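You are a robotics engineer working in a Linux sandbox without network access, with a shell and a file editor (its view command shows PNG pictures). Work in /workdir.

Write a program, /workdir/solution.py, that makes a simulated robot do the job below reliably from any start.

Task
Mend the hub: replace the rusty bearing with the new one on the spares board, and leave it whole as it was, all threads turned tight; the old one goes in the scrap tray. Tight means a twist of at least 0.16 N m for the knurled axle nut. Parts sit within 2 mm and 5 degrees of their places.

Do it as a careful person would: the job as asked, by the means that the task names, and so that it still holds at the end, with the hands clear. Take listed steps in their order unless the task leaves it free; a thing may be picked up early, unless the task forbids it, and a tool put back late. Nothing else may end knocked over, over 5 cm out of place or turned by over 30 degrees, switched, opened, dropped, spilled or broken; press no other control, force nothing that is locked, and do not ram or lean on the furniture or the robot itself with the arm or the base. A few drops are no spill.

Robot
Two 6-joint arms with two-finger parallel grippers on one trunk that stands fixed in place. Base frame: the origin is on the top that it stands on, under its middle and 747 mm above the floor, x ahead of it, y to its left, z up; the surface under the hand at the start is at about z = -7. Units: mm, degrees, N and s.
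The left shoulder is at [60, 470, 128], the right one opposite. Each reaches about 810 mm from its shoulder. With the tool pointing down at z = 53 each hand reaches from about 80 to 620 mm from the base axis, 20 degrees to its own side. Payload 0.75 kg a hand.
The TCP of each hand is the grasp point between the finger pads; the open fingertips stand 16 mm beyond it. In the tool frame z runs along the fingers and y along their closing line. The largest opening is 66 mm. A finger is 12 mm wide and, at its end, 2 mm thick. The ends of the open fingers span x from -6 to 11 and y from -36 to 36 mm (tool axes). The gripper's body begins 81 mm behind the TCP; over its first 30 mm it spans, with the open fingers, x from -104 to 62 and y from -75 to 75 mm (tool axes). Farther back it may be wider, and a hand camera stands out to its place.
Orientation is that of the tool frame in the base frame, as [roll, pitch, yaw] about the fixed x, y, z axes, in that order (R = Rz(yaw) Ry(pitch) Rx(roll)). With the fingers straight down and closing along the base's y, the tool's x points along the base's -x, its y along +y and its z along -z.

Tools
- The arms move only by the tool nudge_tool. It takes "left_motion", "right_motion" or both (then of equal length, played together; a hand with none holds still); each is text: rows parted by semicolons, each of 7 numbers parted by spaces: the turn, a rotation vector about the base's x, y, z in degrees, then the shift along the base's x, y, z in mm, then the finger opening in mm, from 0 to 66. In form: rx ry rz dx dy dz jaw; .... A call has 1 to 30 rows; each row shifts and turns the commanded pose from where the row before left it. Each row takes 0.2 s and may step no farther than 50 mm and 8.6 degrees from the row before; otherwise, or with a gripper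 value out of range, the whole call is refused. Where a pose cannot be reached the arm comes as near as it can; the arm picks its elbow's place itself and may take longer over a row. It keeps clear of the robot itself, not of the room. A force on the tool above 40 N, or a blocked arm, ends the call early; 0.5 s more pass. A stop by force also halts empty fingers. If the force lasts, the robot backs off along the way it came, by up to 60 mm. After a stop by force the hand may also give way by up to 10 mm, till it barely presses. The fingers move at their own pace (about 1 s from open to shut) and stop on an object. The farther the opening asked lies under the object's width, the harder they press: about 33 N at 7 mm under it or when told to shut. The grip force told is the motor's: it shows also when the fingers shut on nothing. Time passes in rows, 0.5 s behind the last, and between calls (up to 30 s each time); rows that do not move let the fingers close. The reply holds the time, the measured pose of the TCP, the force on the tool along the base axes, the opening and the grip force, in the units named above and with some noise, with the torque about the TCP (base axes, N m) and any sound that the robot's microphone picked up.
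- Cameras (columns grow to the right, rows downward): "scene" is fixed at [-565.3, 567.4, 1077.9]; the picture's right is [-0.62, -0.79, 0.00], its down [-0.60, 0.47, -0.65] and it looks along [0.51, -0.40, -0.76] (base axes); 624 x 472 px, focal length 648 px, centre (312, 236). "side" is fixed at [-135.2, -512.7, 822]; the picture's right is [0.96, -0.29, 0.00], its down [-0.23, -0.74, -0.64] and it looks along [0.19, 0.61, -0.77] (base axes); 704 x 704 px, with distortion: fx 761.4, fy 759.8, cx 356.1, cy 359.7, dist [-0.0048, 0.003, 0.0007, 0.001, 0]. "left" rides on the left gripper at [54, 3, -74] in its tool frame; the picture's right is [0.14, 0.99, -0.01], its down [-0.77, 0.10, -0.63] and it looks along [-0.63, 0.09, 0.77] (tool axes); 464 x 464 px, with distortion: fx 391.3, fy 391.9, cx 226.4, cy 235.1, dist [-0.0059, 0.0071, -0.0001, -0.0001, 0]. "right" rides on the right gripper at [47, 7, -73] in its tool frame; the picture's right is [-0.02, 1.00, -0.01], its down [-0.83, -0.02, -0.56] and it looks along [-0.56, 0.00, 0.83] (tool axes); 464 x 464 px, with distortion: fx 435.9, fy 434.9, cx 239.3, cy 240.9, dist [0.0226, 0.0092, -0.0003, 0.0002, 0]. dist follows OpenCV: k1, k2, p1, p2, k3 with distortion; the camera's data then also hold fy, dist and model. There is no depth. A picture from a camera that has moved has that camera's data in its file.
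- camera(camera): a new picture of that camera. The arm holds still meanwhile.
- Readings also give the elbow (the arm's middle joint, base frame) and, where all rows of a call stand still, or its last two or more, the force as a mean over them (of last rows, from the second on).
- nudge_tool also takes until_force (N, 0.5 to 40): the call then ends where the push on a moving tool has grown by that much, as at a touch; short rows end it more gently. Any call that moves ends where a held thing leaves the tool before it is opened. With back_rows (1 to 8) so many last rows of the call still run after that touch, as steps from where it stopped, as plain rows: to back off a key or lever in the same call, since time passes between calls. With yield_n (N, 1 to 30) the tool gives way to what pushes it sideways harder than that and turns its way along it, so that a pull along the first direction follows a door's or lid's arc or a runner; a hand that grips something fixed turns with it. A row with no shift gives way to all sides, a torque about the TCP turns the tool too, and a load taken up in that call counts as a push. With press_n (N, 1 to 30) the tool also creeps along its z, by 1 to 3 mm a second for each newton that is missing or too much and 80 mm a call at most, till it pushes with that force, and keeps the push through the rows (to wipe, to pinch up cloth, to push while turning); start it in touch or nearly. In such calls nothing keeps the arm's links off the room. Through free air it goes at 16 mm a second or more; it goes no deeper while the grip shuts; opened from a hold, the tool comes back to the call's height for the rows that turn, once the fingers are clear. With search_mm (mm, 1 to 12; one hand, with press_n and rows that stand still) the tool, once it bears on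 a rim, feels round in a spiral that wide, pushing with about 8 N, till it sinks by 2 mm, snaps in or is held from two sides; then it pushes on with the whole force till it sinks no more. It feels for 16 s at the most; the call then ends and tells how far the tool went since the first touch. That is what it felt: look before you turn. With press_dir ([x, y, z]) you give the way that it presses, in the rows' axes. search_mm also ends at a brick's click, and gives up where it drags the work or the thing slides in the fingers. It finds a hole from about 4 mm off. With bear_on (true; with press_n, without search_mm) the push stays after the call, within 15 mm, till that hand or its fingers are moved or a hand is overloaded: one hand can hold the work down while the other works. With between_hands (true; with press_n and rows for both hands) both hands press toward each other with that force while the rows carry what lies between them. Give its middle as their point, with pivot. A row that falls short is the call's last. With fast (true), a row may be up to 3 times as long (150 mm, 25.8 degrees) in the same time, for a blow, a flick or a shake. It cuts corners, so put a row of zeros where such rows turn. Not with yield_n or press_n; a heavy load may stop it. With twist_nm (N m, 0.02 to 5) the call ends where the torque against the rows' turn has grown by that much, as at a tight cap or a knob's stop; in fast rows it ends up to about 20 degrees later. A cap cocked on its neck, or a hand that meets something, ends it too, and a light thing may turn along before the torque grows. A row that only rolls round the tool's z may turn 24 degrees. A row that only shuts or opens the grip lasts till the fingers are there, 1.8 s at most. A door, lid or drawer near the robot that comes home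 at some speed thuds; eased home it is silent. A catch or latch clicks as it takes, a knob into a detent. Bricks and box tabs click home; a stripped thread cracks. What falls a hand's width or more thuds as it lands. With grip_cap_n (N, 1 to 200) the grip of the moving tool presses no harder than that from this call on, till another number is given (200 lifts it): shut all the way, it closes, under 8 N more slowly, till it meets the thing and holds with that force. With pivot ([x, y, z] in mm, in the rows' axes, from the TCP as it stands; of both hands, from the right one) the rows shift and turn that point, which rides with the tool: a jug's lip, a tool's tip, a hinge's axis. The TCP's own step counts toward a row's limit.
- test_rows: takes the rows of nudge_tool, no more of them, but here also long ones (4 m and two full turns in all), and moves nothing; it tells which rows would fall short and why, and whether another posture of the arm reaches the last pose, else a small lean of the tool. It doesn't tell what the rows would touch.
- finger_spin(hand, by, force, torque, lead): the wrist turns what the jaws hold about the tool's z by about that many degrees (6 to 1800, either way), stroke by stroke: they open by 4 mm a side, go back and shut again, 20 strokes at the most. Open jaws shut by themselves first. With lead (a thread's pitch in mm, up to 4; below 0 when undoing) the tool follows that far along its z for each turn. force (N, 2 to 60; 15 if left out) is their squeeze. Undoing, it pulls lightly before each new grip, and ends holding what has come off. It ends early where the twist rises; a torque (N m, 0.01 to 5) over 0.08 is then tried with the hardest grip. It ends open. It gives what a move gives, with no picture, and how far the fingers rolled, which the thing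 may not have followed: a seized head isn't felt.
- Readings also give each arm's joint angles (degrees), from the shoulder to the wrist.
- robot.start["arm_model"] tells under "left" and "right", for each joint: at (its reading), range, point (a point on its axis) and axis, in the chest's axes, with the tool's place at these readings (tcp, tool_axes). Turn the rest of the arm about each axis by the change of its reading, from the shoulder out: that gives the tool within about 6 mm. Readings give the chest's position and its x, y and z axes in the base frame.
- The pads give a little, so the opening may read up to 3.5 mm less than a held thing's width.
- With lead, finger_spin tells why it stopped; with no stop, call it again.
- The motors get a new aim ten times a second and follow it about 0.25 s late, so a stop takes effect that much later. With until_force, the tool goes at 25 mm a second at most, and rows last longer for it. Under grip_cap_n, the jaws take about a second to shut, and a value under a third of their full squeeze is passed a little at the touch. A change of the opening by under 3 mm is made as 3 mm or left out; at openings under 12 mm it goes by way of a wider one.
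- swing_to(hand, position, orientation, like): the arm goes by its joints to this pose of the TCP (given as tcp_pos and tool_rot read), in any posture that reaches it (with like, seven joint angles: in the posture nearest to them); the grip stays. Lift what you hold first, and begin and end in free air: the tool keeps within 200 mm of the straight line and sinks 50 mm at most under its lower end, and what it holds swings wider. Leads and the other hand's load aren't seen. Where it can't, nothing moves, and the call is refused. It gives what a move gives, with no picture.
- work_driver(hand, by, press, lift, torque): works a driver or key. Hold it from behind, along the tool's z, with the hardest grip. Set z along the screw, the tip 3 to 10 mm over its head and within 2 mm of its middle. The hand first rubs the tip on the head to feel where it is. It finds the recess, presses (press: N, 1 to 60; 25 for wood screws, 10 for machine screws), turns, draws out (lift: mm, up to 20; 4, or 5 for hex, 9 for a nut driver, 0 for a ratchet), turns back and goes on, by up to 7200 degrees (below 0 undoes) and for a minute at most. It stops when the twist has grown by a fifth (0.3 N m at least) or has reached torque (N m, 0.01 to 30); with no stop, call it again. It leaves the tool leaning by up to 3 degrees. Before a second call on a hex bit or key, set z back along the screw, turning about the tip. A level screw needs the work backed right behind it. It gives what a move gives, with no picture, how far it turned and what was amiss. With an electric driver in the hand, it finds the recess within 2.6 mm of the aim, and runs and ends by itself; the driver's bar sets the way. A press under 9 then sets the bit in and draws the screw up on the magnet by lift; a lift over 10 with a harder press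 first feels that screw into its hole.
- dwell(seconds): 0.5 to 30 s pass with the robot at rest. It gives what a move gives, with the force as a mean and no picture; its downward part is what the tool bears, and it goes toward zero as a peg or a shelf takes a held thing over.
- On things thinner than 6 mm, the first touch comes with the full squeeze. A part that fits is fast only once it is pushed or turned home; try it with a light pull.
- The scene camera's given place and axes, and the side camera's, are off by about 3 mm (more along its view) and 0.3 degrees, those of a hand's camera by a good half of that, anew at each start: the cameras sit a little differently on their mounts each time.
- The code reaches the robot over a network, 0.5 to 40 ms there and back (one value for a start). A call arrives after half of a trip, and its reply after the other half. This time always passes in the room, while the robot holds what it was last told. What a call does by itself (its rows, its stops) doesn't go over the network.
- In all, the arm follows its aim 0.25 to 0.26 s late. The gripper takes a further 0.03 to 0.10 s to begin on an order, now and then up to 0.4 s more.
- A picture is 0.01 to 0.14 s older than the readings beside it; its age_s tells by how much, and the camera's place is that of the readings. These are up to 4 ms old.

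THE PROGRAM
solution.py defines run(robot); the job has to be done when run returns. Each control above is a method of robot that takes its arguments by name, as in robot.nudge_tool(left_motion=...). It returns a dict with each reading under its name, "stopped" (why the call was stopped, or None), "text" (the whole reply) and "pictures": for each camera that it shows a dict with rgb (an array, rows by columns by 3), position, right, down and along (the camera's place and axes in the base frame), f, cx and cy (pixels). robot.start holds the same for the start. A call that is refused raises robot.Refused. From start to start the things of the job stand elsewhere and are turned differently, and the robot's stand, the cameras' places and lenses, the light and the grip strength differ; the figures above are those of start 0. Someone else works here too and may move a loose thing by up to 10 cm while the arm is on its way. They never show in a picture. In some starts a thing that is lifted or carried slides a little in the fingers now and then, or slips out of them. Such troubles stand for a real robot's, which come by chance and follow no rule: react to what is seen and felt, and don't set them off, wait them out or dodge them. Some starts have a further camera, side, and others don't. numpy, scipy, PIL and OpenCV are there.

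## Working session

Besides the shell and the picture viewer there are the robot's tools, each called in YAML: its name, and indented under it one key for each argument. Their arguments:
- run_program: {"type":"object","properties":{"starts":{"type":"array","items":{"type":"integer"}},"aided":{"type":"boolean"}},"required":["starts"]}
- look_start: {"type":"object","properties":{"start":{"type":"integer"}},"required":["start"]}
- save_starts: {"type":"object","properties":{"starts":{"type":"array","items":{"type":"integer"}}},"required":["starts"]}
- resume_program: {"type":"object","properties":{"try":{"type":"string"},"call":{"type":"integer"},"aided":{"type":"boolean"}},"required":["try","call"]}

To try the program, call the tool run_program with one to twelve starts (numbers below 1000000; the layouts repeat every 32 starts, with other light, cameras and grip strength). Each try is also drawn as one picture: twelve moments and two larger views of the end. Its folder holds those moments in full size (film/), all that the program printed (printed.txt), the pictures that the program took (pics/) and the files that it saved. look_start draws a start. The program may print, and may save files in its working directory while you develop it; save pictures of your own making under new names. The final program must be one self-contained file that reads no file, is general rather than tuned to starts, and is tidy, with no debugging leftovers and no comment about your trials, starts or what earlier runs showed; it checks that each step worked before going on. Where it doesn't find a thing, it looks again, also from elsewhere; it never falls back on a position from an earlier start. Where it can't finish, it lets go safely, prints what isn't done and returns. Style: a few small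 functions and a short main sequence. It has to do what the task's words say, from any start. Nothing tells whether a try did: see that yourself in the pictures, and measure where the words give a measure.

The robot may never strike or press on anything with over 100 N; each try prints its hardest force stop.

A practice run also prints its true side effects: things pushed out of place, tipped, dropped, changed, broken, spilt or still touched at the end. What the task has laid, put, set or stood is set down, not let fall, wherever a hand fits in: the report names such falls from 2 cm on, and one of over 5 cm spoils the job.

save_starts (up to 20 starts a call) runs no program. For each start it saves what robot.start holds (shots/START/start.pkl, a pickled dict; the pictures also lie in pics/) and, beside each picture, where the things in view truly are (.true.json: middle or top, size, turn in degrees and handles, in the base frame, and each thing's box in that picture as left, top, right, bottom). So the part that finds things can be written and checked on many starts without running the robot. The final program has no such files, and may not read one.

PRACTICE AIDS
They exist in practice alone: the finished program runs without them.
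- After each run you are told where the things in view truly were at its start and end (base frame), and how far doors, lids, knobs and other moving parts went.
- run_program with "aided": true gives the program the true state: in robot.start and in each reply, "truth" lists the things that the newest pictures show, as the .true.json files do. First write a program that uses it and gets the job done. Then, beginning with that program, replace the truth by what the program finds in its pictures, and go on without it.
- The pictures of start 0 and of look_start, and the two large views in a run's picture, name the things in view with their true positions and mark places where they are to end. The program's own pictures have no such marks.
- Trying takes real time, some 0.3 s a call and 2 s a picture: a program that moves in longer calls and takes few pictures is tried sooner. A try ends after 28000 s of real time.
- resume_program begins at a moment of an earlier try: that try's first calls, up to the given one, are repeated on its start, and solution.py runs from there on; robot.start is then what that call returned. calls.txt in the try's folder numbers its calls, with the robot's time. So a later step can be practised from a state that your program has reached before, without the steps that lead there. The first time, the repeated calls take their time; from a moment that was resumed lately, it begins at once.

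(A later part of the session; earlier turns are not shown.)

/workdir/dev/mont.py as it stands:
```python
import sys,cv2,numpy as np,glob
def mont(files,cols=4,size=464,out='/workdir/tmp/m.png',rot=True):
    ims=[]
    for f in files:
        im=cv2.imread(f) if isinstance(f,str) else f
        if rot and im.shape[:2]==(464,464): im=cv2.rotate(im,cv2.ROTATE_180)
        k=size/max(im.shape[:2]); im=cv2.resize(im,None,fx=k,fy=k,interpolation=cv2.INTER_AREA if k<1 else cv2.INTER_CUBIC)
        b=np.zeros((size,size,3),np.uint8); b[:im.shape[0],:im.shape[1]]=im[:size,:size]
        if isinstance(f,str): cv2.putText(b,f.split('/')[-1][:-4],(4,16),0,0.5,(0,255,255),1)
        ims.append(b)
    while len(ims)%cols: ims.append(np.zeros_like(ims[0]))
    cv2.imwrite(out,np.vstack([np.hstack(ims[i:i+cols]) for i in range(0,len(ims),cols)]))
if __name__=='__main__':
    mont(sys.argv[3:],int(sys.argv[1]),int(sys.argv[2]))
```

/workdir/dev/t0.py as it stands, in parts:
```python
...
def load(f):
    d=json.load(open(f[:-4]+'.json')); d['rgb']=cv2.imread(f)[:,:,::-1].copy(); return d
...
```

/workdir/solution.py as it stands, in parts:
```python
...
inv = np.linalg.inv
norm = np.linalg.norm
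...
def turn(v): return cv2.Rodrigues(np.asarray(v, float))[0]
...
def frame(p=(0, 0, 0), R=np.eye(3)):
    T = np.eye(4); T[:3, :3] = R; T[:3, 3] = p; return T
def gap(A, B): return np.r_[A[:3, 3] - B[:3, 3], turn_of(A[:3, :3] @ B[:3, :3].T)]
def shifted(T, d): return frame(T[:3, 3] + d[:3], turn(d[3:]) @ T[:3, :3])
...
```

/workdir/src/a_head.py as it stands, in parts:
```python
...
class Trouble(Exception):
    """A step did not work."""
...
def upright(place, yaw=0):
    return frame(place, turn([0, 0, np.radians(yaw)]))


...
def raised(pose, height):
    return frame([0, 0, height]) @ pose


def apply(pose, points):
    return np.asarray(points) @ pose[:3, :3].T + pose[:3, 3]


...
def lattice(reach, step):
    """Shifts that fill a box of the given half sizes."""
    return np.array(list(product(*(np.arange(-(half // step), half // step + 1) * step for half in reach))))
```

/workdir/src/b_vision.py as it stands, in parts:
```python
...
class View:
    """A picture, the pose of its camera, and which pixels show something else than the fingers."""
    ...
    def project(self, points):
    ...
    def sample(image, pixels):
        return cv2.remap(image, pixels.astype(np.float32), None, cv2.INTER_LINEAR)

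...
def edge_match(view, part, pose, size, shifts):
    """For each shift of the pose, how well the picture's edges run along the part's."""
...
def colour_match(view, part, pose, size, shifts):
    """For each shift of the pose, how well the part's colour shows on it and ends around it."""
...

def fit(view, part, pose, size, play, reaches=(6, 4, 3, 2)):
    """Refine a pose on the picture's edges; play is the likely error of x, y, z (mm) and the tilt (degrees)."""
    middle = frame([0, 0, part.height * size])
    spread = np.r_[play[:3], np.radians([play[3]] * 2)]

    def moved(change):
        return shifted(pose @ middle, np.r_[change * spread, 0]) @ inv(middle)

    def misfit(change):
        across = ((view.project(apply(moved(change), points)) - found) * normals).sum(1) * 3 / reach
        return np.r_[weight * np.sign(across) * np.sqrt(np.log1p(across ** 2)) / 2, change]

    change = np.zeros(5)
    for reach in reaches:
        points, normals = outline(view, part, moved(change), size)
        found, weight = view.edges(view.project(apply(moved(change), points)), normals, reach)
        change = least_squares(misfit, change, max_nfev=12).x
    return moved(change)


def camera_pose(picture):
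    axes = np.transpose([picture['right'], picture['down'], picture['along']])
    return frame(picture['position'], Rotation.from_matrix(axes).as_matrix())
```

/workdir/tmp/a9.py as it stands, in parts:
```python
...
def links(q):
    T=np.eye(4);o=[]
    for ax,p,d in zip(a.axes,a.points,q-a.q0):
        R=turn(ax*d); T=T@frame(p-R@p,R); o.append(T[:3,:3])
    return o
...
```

```bash
cd /workdir; python3 - <<'EOF'
s=open('src/b_vision.py').read()
s=s.replace('''def fit(view, part''','''def match(view, part, pose, size, shifts=np.zeros((1, 3))):
    score = edge_match(view, part, pose, size, shifts)
    return score * np.sqrt(colour_match(view, part, pose, size, shifts)) if part.colour else score


def search(view, part, pose, size, reach, depth=0):
    """The best matching pose within a reach sideways and a depth along the line of sight."""
    sight = apply(pose, [0, 0, part.height * size]) - view.pose[:3, 3]
    deeper = np.linspace(-depth, depth, 9 if depth else 1)[:, None, None] * sight / norm(sight)
    shifts = lattice((reach, reach, 0), 1.5)
    rough = (colour_match if part.colour else edge_match)(view, part, pose, size, shifts)
    close = []
    for _ in range(3):
        peak = shifts[rough.argmax()]
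        rough[norm(shifts - peak, axis=1) < 6] = -1
        close.append((peak + lattice((4, 4, 0), 0.5) + deeper).reshape(-1, 3))
    close = np.vstack(close)
    return frame(close[match(view, part, pose, size, close).argmax()]) @ pose


def fit(view, part''')
open('src/b_vision.py','w').write(s)
EOF
cat > src/c_arm.py <<'EOF'
# ---------------------------------------------------------------- moving

PINCH = 12                                                  # from the TCP to the pinch point
SAG = np.radians([0, 0.6, 0.4, 0.4, 0.4, 0]) / 300          # of each joint, per mm of lever
FRICTION = np.radians([0.12, 0, 0.42, 0.13, 0.2, 0.18])     # how far a joint's aim must lead to move it
LOADED = np.radians([0, 0.0016, 0, 0, 0, 0])                # and how much more per mm of lever
LIMITS = np.radians([[-170, -88, 14, -100, -100, -168], [170, 78, 165, 100, 122, 168]])
HAND = np.array([(0, 0, -127, 38), (0, 0, -172, 40), (0, 0, -212, 45), (0, 50, -112, 30), (0, -50, -112, 30),
                 (55, 5, -91, 13), (-50, 0, -134, 16), (-84, 0, -129, 30)])     # spheres: x, y, z, radius
FINGER = np.array([(13, 10, -57, 15), (-13, 10, -57, 15), (0, 5, -24, 13), (0, 2, -4, 4)])
FINGER_CORNERS = np.array([(5, -0.5, 4.5), (-4, -0.5, 4.5), (5, 3, 4.5), (28, -0.5, -56), (-28, -0.5, -56),
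                           (28, 20, -56)])


class Arm:
    """One arm: its kinematics with their calibration, and moves that allow for sag and joint friction."""

    def __init__(self, robot, hand):
        self.robot, self.hand = robot, hand
        model = robot.start['arm_model'][hand]
        joints = np.array([model['point'][k] for k in (1, 3, 5)] + [model['tcp']])
        self.shoulder = joints[0] + robot.start['chest position']
        self.links = norm(np.diff(joints, axis=0), axis=1) + [0, 0, PINCH]
        self.offset, self.base, self.trim = np.zeros(6), np.array([0, 0, 4.]), np.zeros(6)
        self.jaw, self.load, self.hold = 66, None, None
        self.read(robot.start)
        self.mount = inv(self.reading) @ camera_pose(robot.start['pictures'][hand])
        self.goal, self.aim = self.joints, raised(self.reading, 2)

    def chain(self, joints):
        """The elbow's place and the tool's pose as the motors read them."""
        upper, fore = Rotation.from_euler('ZY', [joints[:2], [joints[0], joints[1] + joints[2]]]).as_matrix()
        tool = fore @ Rotation.from_euler('ZYZ', joints[3:]).as_matrix()
        elbow = self.shoulder + upper[:, 2] * self.links[0]
        return elbow, frame(elbow + fore[:, 2] * self.links[1] + tool[:, 2] * self.links[2], tool)

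    def solve(self, pose):
        """The inverse of chain."""
        upper, fore, hand = self.links
        x, y, z = pose[:3, 3] - pose[:3, 2] * hand - self.shoulder
        bend = np.arccos(np.clip((x * x + y * y + z * z - upper ** 2 - fore ** 2) / (2 * upper * fore), -1, 1))
        lean = np.arctan2(np.hypot(x, y), z) - np.arctan2(fore * np.sin(bend), upper + fore * np.cos(bend))
        wrist = Rotation.from_euler('ZY', [np.arctan2(y, x), lean + bend]).as_matrix().T @ pose[:3, :3]
        twist = (np.arctan2(wrist[1, 2], wrist[0, 2]) + np.pi / 2) % np.pi - np.pi / 2
        wrist = turn([0, 0, -twist]) @ wrist
        return np.array([np.arctan2(y, x), lean, bend, twist,
                         np.arctan2(wrist[0, 2], wrist[2, 2]), np.arctan2(wrist[1, 0], wrist[1, 1])])

    def pose_at(self, joints):
        return frame(self.base) @ self.chain(joints + self.offset)[1]

    def joints_for(self, pose):
        return self.solve(frame(-self.base) @ pose) - self.offset

    @property
    def pose(self):
        return self.pose_at(self.joints)

    def heading(self, place):
        return np.degrees(np.arctan2(place[1] - self.shoulder[1], place[0] - self.shoulder[0]))

    def spheres(self, joints, jaw):
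        """Spheres that cover the forearm, the hand and the fingers."""
        elbow, pose = self.chain(joints + self.offset)
        balls = np.vstack([HAND] + [(FINGER + [0, jaw / 2, 0, 0]) * [1, side, 1, 1] for side in (1, -1)])
        balls[:, :3] = apply(pose, balls[:, :3])
        forearm = np.linspace([*elbow, 45], balls[2], 6)[:-1]
        return np.vstack([forearm, balls]) + [*self.base, 0]

    def read(self, reply):
        rotation = Rotation.from_euler('xyz', reply[self.hand + '_tool_rot'], degrees=True).as_matrix()
        self.reading = frame(reply[self.hand + '_tcp_pos'], rotation) @ frame([0, 0, PINCH])
        self.joints = self.solve(self.reading)
        self.width, self.squeeze = reply[self.hand + '_grip_width'], reply[self.hand + '_finger_force']
        self.twist = reply[self.hand + '_moment'][2]
        self.reply = reply  #D

    def play(self, path, rest=0, **options):
        """Run through a list of joint goals and then some rows at rest; tells whether nothing stopped it."""
        rows, tcp = [], frame([0, 0, -PINCH])
        path = [self.goal] + list(path)
        for index, joints in enumerate(path):
            way = np.clip((path[min(index + 2, len(path) - 1)] - self.goal) / np.radians(0.08), -1, 1)
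            lever = np.array([self.chain(joints + step)[1][2, 3] for step in np.eye(6) / 1000])
            lever = 1000 * (lever - self.chain(joints)[1][2, 3])
            aim = self.chain(joints + self.trim + SAG * lever + (FRICTION + LOADED * abs(lever)) * way)[1]
            step = gap(aim @ tcp, self.aim @ tcp)
            rows.append([*np.degrees(step[3:]), *step[:3], self.jaw])
            self.goal, self.aim = joints, aim
        rows += [[0] * 6 + [self.jaw]] * rest
        for first in range(0, len(rows), 30):
            text = ';'.join(' '.join(f'{value:.4f}' for value in row) for row in rows[first:first + 30])
            reply = self.robot.nudge_tool(**{self.hand + '_motion': text}, **options)
            self.read(reply)
            heard(self, reply)  #D
            if reply['stopped']:
                self.goal, self.aim = self.joints, self.reading
                return False
        return True

    def line(self, pose, step, start=None):
        """Joint goals along the straight line to a pose."""
        start = self.pose_at(self.goal) if start is None else start
        way = gap(pose, start)
        count = int(max(norm(way[:3]) / step, norm(way[3:]) / np.radians(6))) + 1
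        return [self.joints_for(shifted(start, way * share)) for share in np.linspace(0, 1, count + 1)[1:]]

    def move(self, pose, step=20, learn=(0, 0), **options):
        """Go straight to a pose, first taking up shares of the present error: sideways, and in height."""
        goal = self.pose_at(self.goal)
        error = gap(goal, self.pose) * np.r_[learn[0], learn[0], learn[1], [learn[0] / 2] * 3]
        self.trim = np.clip(self.trim + self.joints_for(shifted(goal, error)) - self.joints_for(goal), -0.04, 0.04)
        return self.play(self.line(pose, step), **options)

    def settle(self, pose, within=0.6, step=20):
        """Go to a pose through free air and correct the arrival from the readings."""
        self.move(pose, step)
        for attempt in range(6):
            error = gap(pose, self.pose)[:3]
            if norm(error * [1, 1, 0.5]) < within * (1 + attempt / 8):
                break
            self.move(pose, learn=[0.9 if norm(error) > 3 else 0.5] * 2)
        note('   settle', attempt, gap(self.pose, pose)[:3], level=2)  #D

    def creep(self, pose, give=4, steer=0.5):
        """Inch up or down to a pose till the arm falls behind by more than give; returns the height left."""
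        start = self.pose[2, 3] - pose[2, 3]
        way = -np.sign(start)
        for height in start + way * np.arange(1.5, abs(start) + give + 1.5, 1.5):
            went = self.move(raised(pose, height), learn=(steer, 0))
            left = way * (pose[2, 3] - self.pose[2, 3])
            if not went or left < 0.3 or left + way * height > give:
                break
        note('   creep', round(start, 1), 'left', round(left, 1), 'aim', round(height, 1), gap(self.pose, pose)[:2], level=2)  #D
        return left

    def grip(self, jaw):
        self.jaw = min(jaw, 66)
        self.play([], rest=2)

    def roll(self, angle, rise=0, step=24, **options):
        """Turn the last joint to an angle, while the tool rises."""
        end = self.joints_for(raised(self.pose_at(self.goal), rise))
        end[5] = np.radians(angle)
        count = int(np.degrees(abs(end[5] - self.goal[5])) / step) + 1
        return self.play(np.linspace(self.goal, end, count + 1)[1:], fast=step > 8, **options)

    def view(self):
        fingers = [apply(self.pose, (FINGER_CORNERS + [0, self.width / 2, 0]) * [1, side, 1]) for side in (1, -1)]
        picture = self.robot.camera(camera=self.hand)['pictures'][self.hand]
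        return View(picture, self.pose @ self.mount, fingers)


EOF
cat > src/d_bench.py <<'EOF'
# ---------------------------------------------------------------- the bench and ways across it

CELL = 4
CELLS = np.stack(np.meshgrid(np.arange(-700, 700, CELL), np.arange(-700, 700, CELL), [0], indexing='ij'), -1)[:, :, 0]
TRUNK = np.array([(0, 0, 25, 58), (0, 0, 75, 40)] + [(22 - 0.3 * z, 0, z, 26) for z in range(110, 700, 20)])


class Bench:
    """What is known of the table, the hub on it and the parts that are off the hub."""

    def __init__(self, robot):
        self.robot, self.arms = robot, [Arm(robot, 'left'), Arm(robot, 'right')]
        self.worker, self.helper = self.arms
        self.hub, self.size = None, 1.
        self.stack, self.loose = [], []
        self.bare, self.white = np.zeros((2, *CELLS.shape[:2]), bool)

    def overview(self):
        """Fresh pictures of the fixed cameras, entered in the map of bare table and of the tall white leaflet."""
        pictures = [self.robot.camera(camera=name)['pictures'][name]
                    for name in self.robot.start['pictures'] if name not in ('left', 'right')]
        views = [View(picture, raised(camera_pose(picture), 4)) for picture in pictures]
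        for view in views:
            self.chart(view)
        return views

    def chart(self, view):
        pixels = view.project(CELLS)
        red, blue, light, seen = (view.sample(image, pixels) for image in (*view.hues, view.clear))
        green = (seen > 0.9) & (red < -0.15) & (blue < 0.2) & (norm(CELLS, axis=2) < 450)
        if green.sum() > 500:
            table = [np.median(image[green]) for image in (red, blue, light)]
            self.bare |= ndimage.binary_opening((seen > 0.9) & (red < 0.6 * table[0]) & (abs(blue - table[1]) < 0.14)
                                                & (light > table[2] - 0.7), iterations=2)
            self.white |= ndimage.binary_opening((red > 0.5 * table[0]) & (abs(blue) < 0.3) & (light > table[2] + 0.2),
                                                 iterations=4)
        card = ndimage.binary_closing(self.white, iterations=15)
        self.inside_card = CELL * (ndimage.distance_transform_edt(card) - ndimage.distance_transform_edt(~card))

    def obstacles(self, arm, spare=()):
        """Spheres round the trunk, the other arm, the hub and the loose parts, except those to spare."""
        other = self.arms[arm is self.arms[0]]
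        balls = [TRUNK, other.spheres(other.joints, other.width)]
        balls += [[(*each.shoulder[:2], 50, 70), (*each.shoulder[:2], 140, 55)] for each in self.arms]
        if self.hub is not None and AXLE not in spare:
            balls.append([(*self.hub[:2], z * self.size, r) for z, r in ((-45, 85), (60, 32), (105, 32), (140, 20))])
        for part in self.loose:
            if part not in spare:
                balls.append([(*part.pose[:2, 3], part.height * self.size - part.radius / 2, part.radius + 4)])
        return np.vstack(balls)

    def clearance(self, arm, path, obstacles, jaw=None):
        """The least room in mm that the arm and its load have along a list of joint goals."""
        room = []
        for joints in path:
            balls = arm.spheres(joints, jaw or arm.jaw)
            room += [3 * np.degrees(np.minimum(joints - LIMITS[0], LIMITS[1] - joints).min()),
                     abs(arm.shoulder[1]) + 55 - abs(balls[0, 1]), (balls[:13, 2] - balls[:13, 3]).min() - 10]
            if arm.load:
                lowest = apply(arm.pose_at(joints) @ arm.hold, [0, 0, arm.load.radius / 2])
                balls = np.vstack([balls, [*lowest, arm.load.radius + 2]])
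            apart = norm(balls[:, None, :3] - obstacles[:, :3], axis=2) - balls[:, 3:] - obstacles[:, 3]
            inside = ndimage.map_coordinates(self.inside_card, (balls[:, :2].T + 700) / CELL, order=0, mode='nearest')
            over_card = np.maximum(balls[:, 2] - 275, 0.4 * balls[:, 2] - 0.9 * inside) - balls[:, 3]
            room += [apart.min(), over_card.min()]
        return min(room)

    def posture(self, arm, poses, spare=(), jaw=None):
        """Of tool poses in order of liking, the first with ample room there and above, else the roomiest."""
        obstacles, best = self.obstacles(arm, spare), (None, -np.inf)
        for rank, pose in enumerate(poses):
            room = self.clearance(arm, [arm.joints_for(raised(pose, z)) for z in (0, 50)], obstacles, jaw)
            if room > best[1] + 2:
                best = pose, room
            if room > 20:
                break
        return best

    def travel(self, arm, pose, within=1.5):
        """Take the arm to a pose by the lowest way that is clear."""
        start, obstacles, best = arm.pose_at(arm.goal), self.obstacles(arm), (None, -np.inf)
        ends = self.clearance(arm, [arm.goal, arm.joints_for(pose)], obstacles)
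        for lift, drop in sorted(product((0, 40, 90, 150, 220), repeat=2), key=sum):
            first, last = raised(start, lift), raised(pose, drop)
            corners = np.array([arm.joints_for(first), arm.joints_for(last)])
            sweep = [arm.chain(joints)[1] for joints in np.linspace(*corners, 9)]
            steps = np.array([gap(*pair) for pair in zip(sweep[1:], sweep)])
            count = int(8 * max(norm(steps[:, :3], axis=1).max() / 30, norm(steps[:, 3:], axis=1).max() / 0.115)) + 1
            path = (arm.line(first, 25) + list(np.linspace(*corners, count + 1)[1:]) + arm.line(pose, 25, last))
            room = self.clearance(arm, path, obstacles)
            if room > best[1] + 2:
                best = path, room
            if room > min(20, ends - 2):
                break
        note('   travel', arm.hand, pose[:3, 3], 'room', round(best[1]), 'ends', round(ends), len(best[0]), level=1 if best[1] < 5 else 2)  #D
        if not arm.play(best[0]):
            raise Trouble(f'the {arm.hand} arm was stopped on its way')
        if within:
            arm.settle(pose, within)

    def rest(self, arm):
        """Put the arm aside, ahead of its shoulder."""
        side = np.sign(arm.shoulder[1])
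        self.travel(arm, pointing(arm.shoulder + [270, -60 * side, 190], -12 * side), within=None)


def pointing(place, yaw, lean=0):
    """The tool pose that points down at a place, with the camera facing along yaw and lowered by lean."""
    return upright(place, yaw) @ frame(rotation=turn([0, np.radians(180 - lean), 0]))


def backed(arm, pose, distance):
    """The pose drawn back along the camera's line of sight through the pinch point."""
    return pose @ frame(distance * arm.mount[:3, 3] / norm(arm.mount[:3, 3]))


def sightings(views, part, height):
    """Places on the table where the fixed cameras see the part's colour, the likeliest first."""
    places = lattice((300, 440, 0), 5) + [120, 0, 0]
    score = sum(colour_match(view, part, frame([0, 0, height]), 1, places) ** 2 for view in views)
    found = []
    while score.max() > 0.04 and len(found) < 3:
        found.append(places[score.argmax()])
        score[norm(places - found[-1], axis=1) < 50] = 0
    return found


# ---------------------------------------------------------------- calibration

def adjust(bench, arm, mount, looks):
    """Fit the joint offsets, the camera's mount and the parts' size so that all looks at the shell agree."""
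    spread = np.r_[np.radians([0.4, 0.7, 0.7, 3, 3, 3]), [30] * 3, [1.5] * 3, np.radians([0.2] * 3),
                   0.06 if arm is bench.worker else 1e-6]
    size = 1 if arm is bench.worker else bench.size

    def misfit(change):
        values = change * spread
        arm.offset, arm.base, arm.mount = values[:6], values[6:9], shifted(mount, values[9:15])
        bench.size = size + values[15]
        errors = [change, [(arm.base[2] - 4) / 8]]
        for joints, middle, axis in looks:
            camera = arm.pose_at(joints) @ arm.mount
            error = apply(camera, middle * bench.size) - bench.hub - [0, 0, (SHELL.seat + 56) * bench.size]
            errors += [error @ camera[:3, :3] / [0.25, 0.25, norm(middle) / 250], (camera[:2, :3] @ axis) / 0.015]
        return np.concatenate(errors)

    left = misfit(least_squares(misfit, np.zeros(16), loss='soft_l1', f_scale=2).x)
    note(' adjust', np.degrees(arm.offset), arm.base, gap(arm.mount, mount)[:3], round(bench.size, 4), left[17:].reshape(-1, 5)[:, :3].ravel().round(1), level=1 if len(looks) > 3 else 2)  #D


def calibrate(bench, arm):
    """Look at the shell from several sides to learn where the hand and its camera truly are."""
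    mount, looks = arm.mount, []
    wanted = 6 if arm is bench.worker else 4
    for swing, lean, distance in [(0, 0, 200), (-80, 0, 95), (0, 0, 85), (80, 0, 95), (50, 0, 180), (-50, 0, 180),
                                  (0, 20, 200), (0, 25, 130), (-30, 15, 150), (30, 15, 150), (0, 35, 170), (0, 10, 260)]:
        middle = bench.hub + [0, 0, 100 * bench.size]
        pose = backed(arm, pointing(middle, arm.heading(middle) + swing, lean), distance + 15)
        if len(looks) == wanted or (distance < 150 and not looks):
            continue
        if bench.clearance(arm, [arm.joints_for(pose)], bench.obstacles(arm)) < 5:
            continue
        bench.travel(arm, pose, within=None)
        view, shell = arm.view(), upright(bench.hub + [0, 0, SHELL.seat * bench.size])
        shell = search(view, SHELL, shell, bench.size, 60, 40 if len(looks) < 3 else 8)
        shell = fit(view, SHELL, shell, bench.size, (10, 10, 10, 5), (8, 5, 3, 2, 2))
        score = match(view, SHELL, shell, bench.size)[0]
        shown(view, SHELL, shell, bench.size, 'cal')  #D
        if score > 0.2:
            seen = inv(view.pose) @ shell
            looks.append((arm.joints, apply(seen, [0, 0, 56 * bench.size]) / bench.size, seen[:3, 2]))
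            adjust(bench, arm, mount, looks)
    if len(looks) < 3:
        raise Trouble(f'the {arm.hand} camera does not find the hub')


EOF
cat > src/y_debug.py <<'EOF'
import pickle, time, traceback  #D
np.set_printoptions(precision=2, suppress=True, linewidth=400)  #D
_files = {1: open('dbg.txt', 'w'), 2: open('all.txt', 'w')}; TRUTH = {}; STATE = dict(t=0, n=0, shown=[])  #D
def note(*a, level=1):  #D
    for k in range(level, 3): print('%d/%.0f' % (STATE['n'], STATE['t']), *a, file=_files[k], flush=True)  #D
def heard(arm, reply):  #D
    odd = [l for l in reply['text'].split('\n') if not l.startswith(('left_', 'right_', 'chest', 'time_s')) and 'joints allow' not in l]  #D
    if odd: note('  !', arm.hand, odd, arm.pose[:3, 3], reply[arm.hand + '_force'])  #D
def truth(*names):  #D
    return [(t['name'][:7], *[round(v) for v in t['centre']], t['tilt']) for t in TRUTH.get('now', []) if 'tilt' in t and any(n in t['name'] for n in names)]  #D
def shown(view, part, pose, size, tag, **more):  #D
    score = match(view, part, pose, size)[0]  #D
    STATE['shown'].append(dict(n=view.lens['n'], cam=view.pose, clear=np.packbits(view.clear > 0), part=vars(part).copy(), pose=pose, size=size, tag=tag, score=score, truth=TRUTH.get('now'), **more))  #D
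    pickle.dump(STATE['shown'], open('shown.pkl', 'wb'))  #D
    note('  see', tag, part.name, pose[:3, 3], np.degrees(pose[:2, 2]).round(1), round(float(score), 2), level=2)  #D
class Spy:  #D
    def __init__(self, robot):  #D
        self._r, self.start, self.Refused = robot, robot.start, robot.Refused; TRUTH['now'] = robot.start.get('truth', [])  #D
    def __getattr__(self, name):  #D
        def call(**k):  #D
            o = getattr(self._r, name)(**k); STATE['n'] += 1; STATE['t'] = o.get('time_s', STATE['t'])  #D
            if 'truth' in o: TRUTH['now'] = o['truth']  #D
            for p in o.get('pictures', {}).values(): p['n'] = STATE['n']  #D
            return o  #D
        return call  #D
EOF
cat > dev/m1.py <<'EOF'
def run(robot):
    bench = Bench(Spy(robot)); t0 = time.time()
    st = [t for t in TRUTH['now'] if t['name'] == 'axle stand'][0]
    views = bench.overview()
    for arm in bench.arms: bench.rest(arm)
    views += bench.overview()
    cv2.imwrite('map.png', np.dstack([bench.inside_card > 0, bench.bare, bench.white])[::-1, ::-1].astype(np.uint8) * 255)
    bench.hub = sightings(views, SHELL, 54)[0] * 1.
    bench.worker, bench.helper = sorted(bench.arms, key=lambda arm: norm(arm.shoulder - bench.hub))
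    note('hub', bench.hub, 'true', st['centre'], 'size', np.array(st['size']) / [120, 90, 148], st['foot_top_z'])
    for arm in (bench.worker, bench.helper):
        calibrate(bench, arm)
        note('drift', gap(arm.pose, arm.reading)[:3], 'hub err', bench.hub[:2] - st['centre'][:2], time.time() - t0)
        bench.rest(arm)
EOF
cat > dev/build.sh <<'EOF'
cd /workdir; if [ -n "$1" ]; then cat src/[a-d]_*.py $(ls src/[e-w]_*.py 2>/dev/null) src/y_debug.py $1 > solution.py; else cat src/*.py > solution.py; fi; python3 -m py_compile solution.py
EOF
bash dev/build.sh dev/m1.py
```

```text
(no output)
```

run_program:
  starts: [0,8]
  aided: true

```text
start 0: the program ran to its end; ended at 58 s after 28 calls; force stops 0; side effects: none; picture: runs/024_start0/film.png
truly, at the start (base frame, mm): axle stand middle [124.0, -10.0, 66.0], turned -114.0 degrees; bearing middle [26.0, -232.0, 6.0], turned -92.0 degrees; hub shell middle [124.0, -10.0, 78.0], turned -114.0 degrees; bearing middle [124.0, -10.0, 110.0], turned -114.0 degrees; dust cap middle [124.0, -10.0, 122.0], turned -114.0 degrees; knurled axle nut middle [124.0, -10.0, 138.0], turned 176.0 degrees; scrap tray top [31.0, 247.0, -4.0], turned 138.0 degrees; hub leaflet middle [358.0, -44.0, 125.0], turned -74.0 degrees; orange t-shirt middle [358.0, 458.0, 25.0], its own corners (two of the hem, then the upper outer ends) [[348.0, 544.0, -6.0], [362.0, 466.0, -6.0], [257.0, 415.0, -6.0], [435.0, 511.0, -6.0]], the middle of its top edge [325.0, 370.0, -5.0], 21% lying open; scrap tray middle [31.0, 247.0, 3.0], turned -42.0 degrees; spares board middle [49.0, -253.0, -3.0], turned -74.0 degrees
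truly, at the end (base frame, mm): axle stand middle [124.0, -10.0, 66.0], turned -114.0 degrees; bearing middle [26.0, -232.0, 6.0], turned -92.0 degrees; hub shell middle [124.0, -10.0, 78.0], turned -114.0 degrees; bearing middle [124.0, -10.0, 110.0], turned -114.0 degrees; dust cap middle [124.0, -10.0, 122.0], turned -114.0 degrees; knurled axle nut middle [124.0, -10.0, 138.0], turned 176.0 degrees; scrap tray top [31.0, 247.0, -4.0], turned 138.0 degrees; orange t-shirt middle [358.0, 458.0, 25.0], its own corners (two of the hem, then the upper outer ends) [[348.0, 544.0, -6.0], [362.0, 466.0, -6.0], [257.0, 415.0, -6.0], [435.0, 511.0, -6.0]], the middle of its top edge [325.0, 370.0, -5.0], 21% lying open; hub leaflet middle [358.0, -44.0, 125.0], turned -74.0 degrees

start 8: the program crashed; ended at 12 s after 10 calls; force stops 0; side effects: none; picture: runs/024_start8/film.png
truly, at the start (base frame, mm): axle stand middle [159.0, 177.0, 76.0], turned 146.0 degrees; bearing middle [9.0, 315.0, 12.0], turned 94.0 degrees; hub shell middle [159.0, 177.0, 89.0], turned 146.0 degrees; bearing middle [159.0, 177.0, 124.0], turned 146.0 degrees; dust cap middle [159.0, 177.0, 136.0], turned 146.0 degrees; knurled axle nut middle [159.0, 177.0, 152.0], turned -22.0 degrees; scrap tray top [73.0, -161.0, 2.0], turned -107.0 degrees; spares board middle [34.0, 309.0, 3.0], turned 80.0 degrees
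truly, at the end (base frame, mm): axle stand middle [159.0, 177.0, 76.0], turned 146.0 degrees; bearing middle [9.0, 315.0, 12.0], turned 94.0 degrees; hub shell middle [159.0, 177.0, 89.0], turned 146.0 degrees; bearing middle [159.0, 177.0, 124.0], turned 146.0 degrees; dust cap middle [159.0, 177.0, 136.0], turned 146.0 degrees; knurled axle nut middle [159.0, 177.0, 152.0], turned -22.0 degrees; scrap tray top [73.0, -161.0, 2.0], turned -107.0 degrees; spares board middle [34.0, 309.0, 3.0], turned 80.0 degrees
Traceback (most recent call last):
  File "solution.py", line 635, in run
    calibrate(bench, arm)
    ~~~~~~~~~^^^^^^^^^^^^
  File "solution.py", line 596, in calibrate
    raise Trouble(f'the {arm.hand} camera does not find the hub')
<run_path>.Trouble: the left camera does not find the hub
```

```bash
cd /workdir; for d in runs/024*; do echo $d; cut -c1-260 $d/all.txt; ls $d/pics | grep png | tr '\n' ' '; done
```

```text
runs/024_start0
2/0    travel left [329.9 410.  318. ] room 42 ends 42 9
3/3    travel right [ 329.9 -410.   318. ] room 36 ends 36 17
6/7 hub [125. -15.   0.] true [124.0, -10.0, 66.0] size [0.99 0.99 0.99] [-7.0, 139.0]
6/7    travel right [  94.87 -117.11  286.79] room 42 ends 42 17
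8/12   see cal hub shell [152.13 -40.27  33.69] [-1.1  3.4] 0.58
8/12  adjust [ 0.02 -0.19 -0.19  1.52 -2.71 -0.3 ] [-14.42   4.18   5.02] [-0.01  0.04 -0.05] 0.9677 [-0. -0.  0.]
8/12    travel right [ 70.9   -8.85 192.35] room 37 ends 37 15
10/16   see cal hub shell [119.26 -13.41  53.8 ] [-0.4  0.9] 0.59
10/16  adjust [ 0.01 -0.08 -0.2   2.06 -3.29 -3.22] [-6.96 -4.26  5.77] [-0.64  0.22 -0.05] 0.9713 [-0.1 -0.   0.1  0.  -0.  -0.2]
10/16    travel right [110.82 -61.94 184.29] room 45 ends 45 14
12/20   see cal hub shell [126.07 -13.52  52.65] [ 0.2 -0.3] 0.57
12/20  adjust [ 0.01  0.11  0.07  1.5  -3.84 -3.42] [-10.17  -6.6    8.65] [-0.69  1.02 -0.13] 0.9733 [ 0.1 -0.2  0.  -0.  -0.1 -0.2 -0.2  0.2  0.1]
12/20    travel right [172.75 -40.14 193.18] room 49 ends 53 15
14/24   see cal hub shell [124.49 -14.39  54.08] [0.9 0. ] 0.52
14/24  adjust [ 0.01  0.24 -0.39  1.22 -3.65 -4.02] [-11.57  -8.03   7.21] [-0.88  0.6  -0.1 ] 0.9743 [-0.1 -0.1  0.2  0.1 -0.1  0.2 -0.1 -0.2  0.4 -0.   0.3 -1. ]
14/24    travel right [176.48 -95.19 267.56] room 51 ends 51 7
16/26   see cal hub shell [124.64 -14.55  53.01] [ 0.1 -0.4] 0.56
16/26  adjust [ 0.02  0.28 -0.39  1.12 -3.73 -3.97] [-12.23  -8.31   7.53] [-1.22  0.36 -0.05] 0.9738 [-0.4 -0.1  0.1  0.1 -0.2  0.1 -0.  -0.2  0.5  0.  -0.1 -0.8  0.2  0.5 -0.1]
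16/26    travel right [ 37.71 -51.9  267.8 ] room 39 ends 39 18
18/31   see cal hub shell [125.44 -14.53  53.18] [-1.  -0.2] 0.59
18/31  adjust [ 0.01  0.36 -0.6   1.17 -3.56 -3.77] [-12.    -8.55   7.17] [-1.21  0.61  0.26] 0.9736 [-0.7 -0.5  0.  -0.2 -0.1  0.3 -0.1  0.   0.6  0.2 -0.1 -0.8  0.2  0.7 -0.2  0.6 -0.1 -0.5]
18/31 drift [-16.61   6.82   7.26] hub err [ 1. -5.] 27.535982608795166
18/31    travel right [ 329.9 -410.   318. ] room 34 ends 34 21
19/36    travel left [116.85  97.17 280.6 ] room 42 ends 42 18
21/40   see cal hub shell [110.02 -27.73  52.43] [0.1 2.4] 0.57
21/40  adjust [ 0.02 -0.07 -0.05  0.44  2.13 -0.29] [13.33 -4.03  7.64] [-0.01  0.03 -0.14] 0.9736 [-0.  -0.   0.1]
21/40    travel left [180.73  -0.98 191.16] room 58 ends 58 15
23/44   see cal hub shell [126.07 -12.77  53.67] [0.7 0.5] 0.57
23/44  adjust [ 0.01  0.02 -0.14  0.79  2.18 -1.15] [ 8.69 -5.82  7.54] [ 0.7   0.68 -0.13] 0.9736 [-0.  -0.   0.7 -0.1  0.  -0.3]
23/44    travel left [121.8   37.68 182.3 ] room 50 ends 55 15
25/48   see cal hub shell [128.02 -16.27  51.35] [-0.3  0.6] 0.57
25/48  adjust [ 0.01  0.15 -0.28  1.32  2.18 -2.38] [ 4.29 -6.95  8.65] [ 2.4  -0.76 -0.12] 0.9736 [-0.2  0.1  0.1 -0.1  0.3 -0.4  0.3 -0.2  0.8]
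25/48    travel left [ 65.91  -9.93 190.  ] room 32 ends 32 14
27/52   see cal hub shell [126.89 -15.33  52.35] [-1.5  0.2] 0.6
27/52  adjust [ 0.01  0.23 -0.36  1.19  2.17 -2.57] [ 4.8  -6.39  8.96] [ 2.31 -0.94 -0.14] 0.9736 [-0.2  0.1 -0.  -0.1  0.4 -0.6  0.3 -0.2  0.6 -0.  -0.1  0.5]
27/52 drift [9.25 0.13 8.76] hub err [ 1. -5.] 43.84287762641907
27/52    travel left [329.9 410.  318. ] room 32 ends 32 25
000_left.png 000_right.png 000_scene.png 000_side.png 001_scene.png 002_side.png 006_scene.png 007_side.png 009_right.png 012_right.png 014_right.png 017_right.png 019_right.png 022_right.png 026_left.png 029_left.png 031_left.png 034_left.png runs/024_start8
2/0    travel left [330.  410.  317.9] room 42 ends 42 4
3/2    travel right [ 330.  -410.   317.9] room 40 ends 40 5
6/4 hub [155. 185.   0.] true [159.0, 177.0, 76.0] size [1.05 1.06 1.05] [-2.0, 155.0]
6/4    travel left [ 69.78 222.17 271.41] room 7 ends 7 15
8/8   see cal hub shell [166.54 162.51  77.37] [-4.3  2.2] 0.55
8/8  adjust [ 0.01  0.12  0.16 -3.95  1.97 -0.28] [13.51 10.98  2.24] [-0.02  0.04  0.05] 1.0355 [-0.  0. -0.]
8/8    travel left [206.47 262.44 274.96] room -3 ends -3 18
10/12   see cal hub shell [158.27 183.09  56.45] [0.9 0.6] 0.54
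10/12  adjust [ 0.01 -0.09  0.07 -3.62  2.4   0.13] [10.2  10.36  4.58] [-0.34 -0.06 -0.04] 1.0469 [-0.   0.  -0.2  0.  -0.   0.1]
000_left.png 000_right.png 000_scene.png 000_side.png 001_scene.png 002_side.png 005_scene.png 006_side.png 008_left.png 011_left.png 
```

```bash
cd /workdir; python3 dev/mont.py 3 520 runs/024_start0/map.png runs/024_start0/pics/006_scene.png runs/024_start0/pics/007_side.png runs/024_start8/map.png runs/024_start8/pics/005_scene.png runs/024_start8/pics/006_side.png
```

```text
(no output)
```

View /workdir/tmp/m.png

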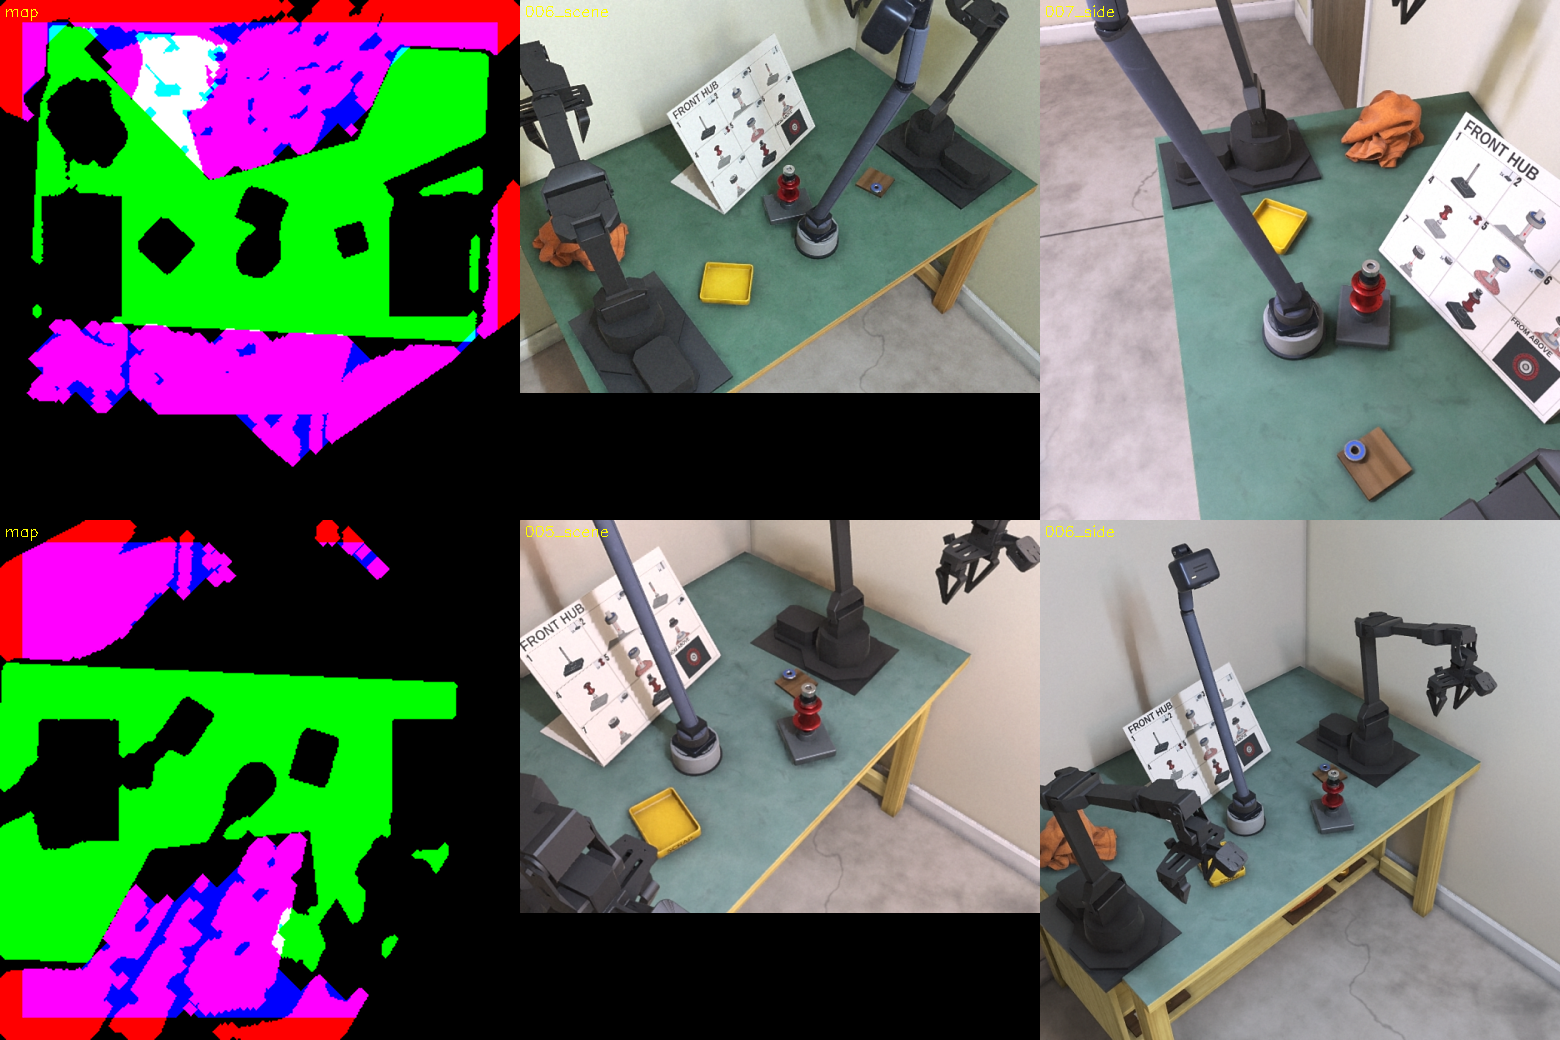

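```bash
cd /workdir; python3 - <<'EOF'
import json,glob,collections
c=collections.Counter()
for f in glob.glob('shots/*/pics/000_*[a-z].json'):
    if 'true' in f: continue
    d=json.load(open(f)); c[(f.split('_')[-1],d.get('model'),round(abs(d.get('dist',[0])[0]),1))]+=1
print(c)
s=open('src/d_bench.py').read()
a=s.index("    wanted = 6"); b=s.index("        bench.travel(arm, pose, within=None)\n        view, shell")
s=s[:a]+'''    for distance, swing in ((165, 0), (100, -80), (90, 0), (100, 80), (180, 60), (130, -40), (220, 0), (130, 40)):
        if len(looks) == (6 if arm is bench.worker else 4) or (distance < 150 and not looks):
            continue
        middle = bench.hub + [0, 0, 110 * bench.size]
        pose, room = bench.posture(arm, (backed(arm, pointing(middle, arm.heading(middle) + swing + more, lean), distance)
                                         for more in (0, -20, 20, -45, 45) for lean in (0, 15, -15, 30)), rise=0)
        if room < 0:
            continue
'''+s[b:]
s=s.replace("def posture(self, arm, poses, spare=(), jaw=None):","def posture(self, arm, poses, spare=(), jaw=None, rise=50):").replace("for z in (0, 50)]","for z in {0, rise}]").replace("for rank, pose in enumerate(poses):","for pose in poses:")
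open('src/d_bench.py','w').write(s)
s=open('src/y_debug.py').read()
s=s.replace("p['n'] = STATE['n']","p['n'] = STATE['p']; STATE['p'] += 1").replace("t=0, n=0,","t=0, n=0, p=0,")
open('src/y_debug.py','w').write(s)
EOF
bash dev/build.sh dev/m1.py
```

```text
Counter({('left.json', 'radial', 0.0): 32, ('scene.json', None, 0): 32, ('right.json', 'radial', 0.0): 31, ('side.json', 'radial', 0.0): 23, ('side.json', 'radial', 0.1): 9, ('right.json', 'radial', 0.1): 1})
```

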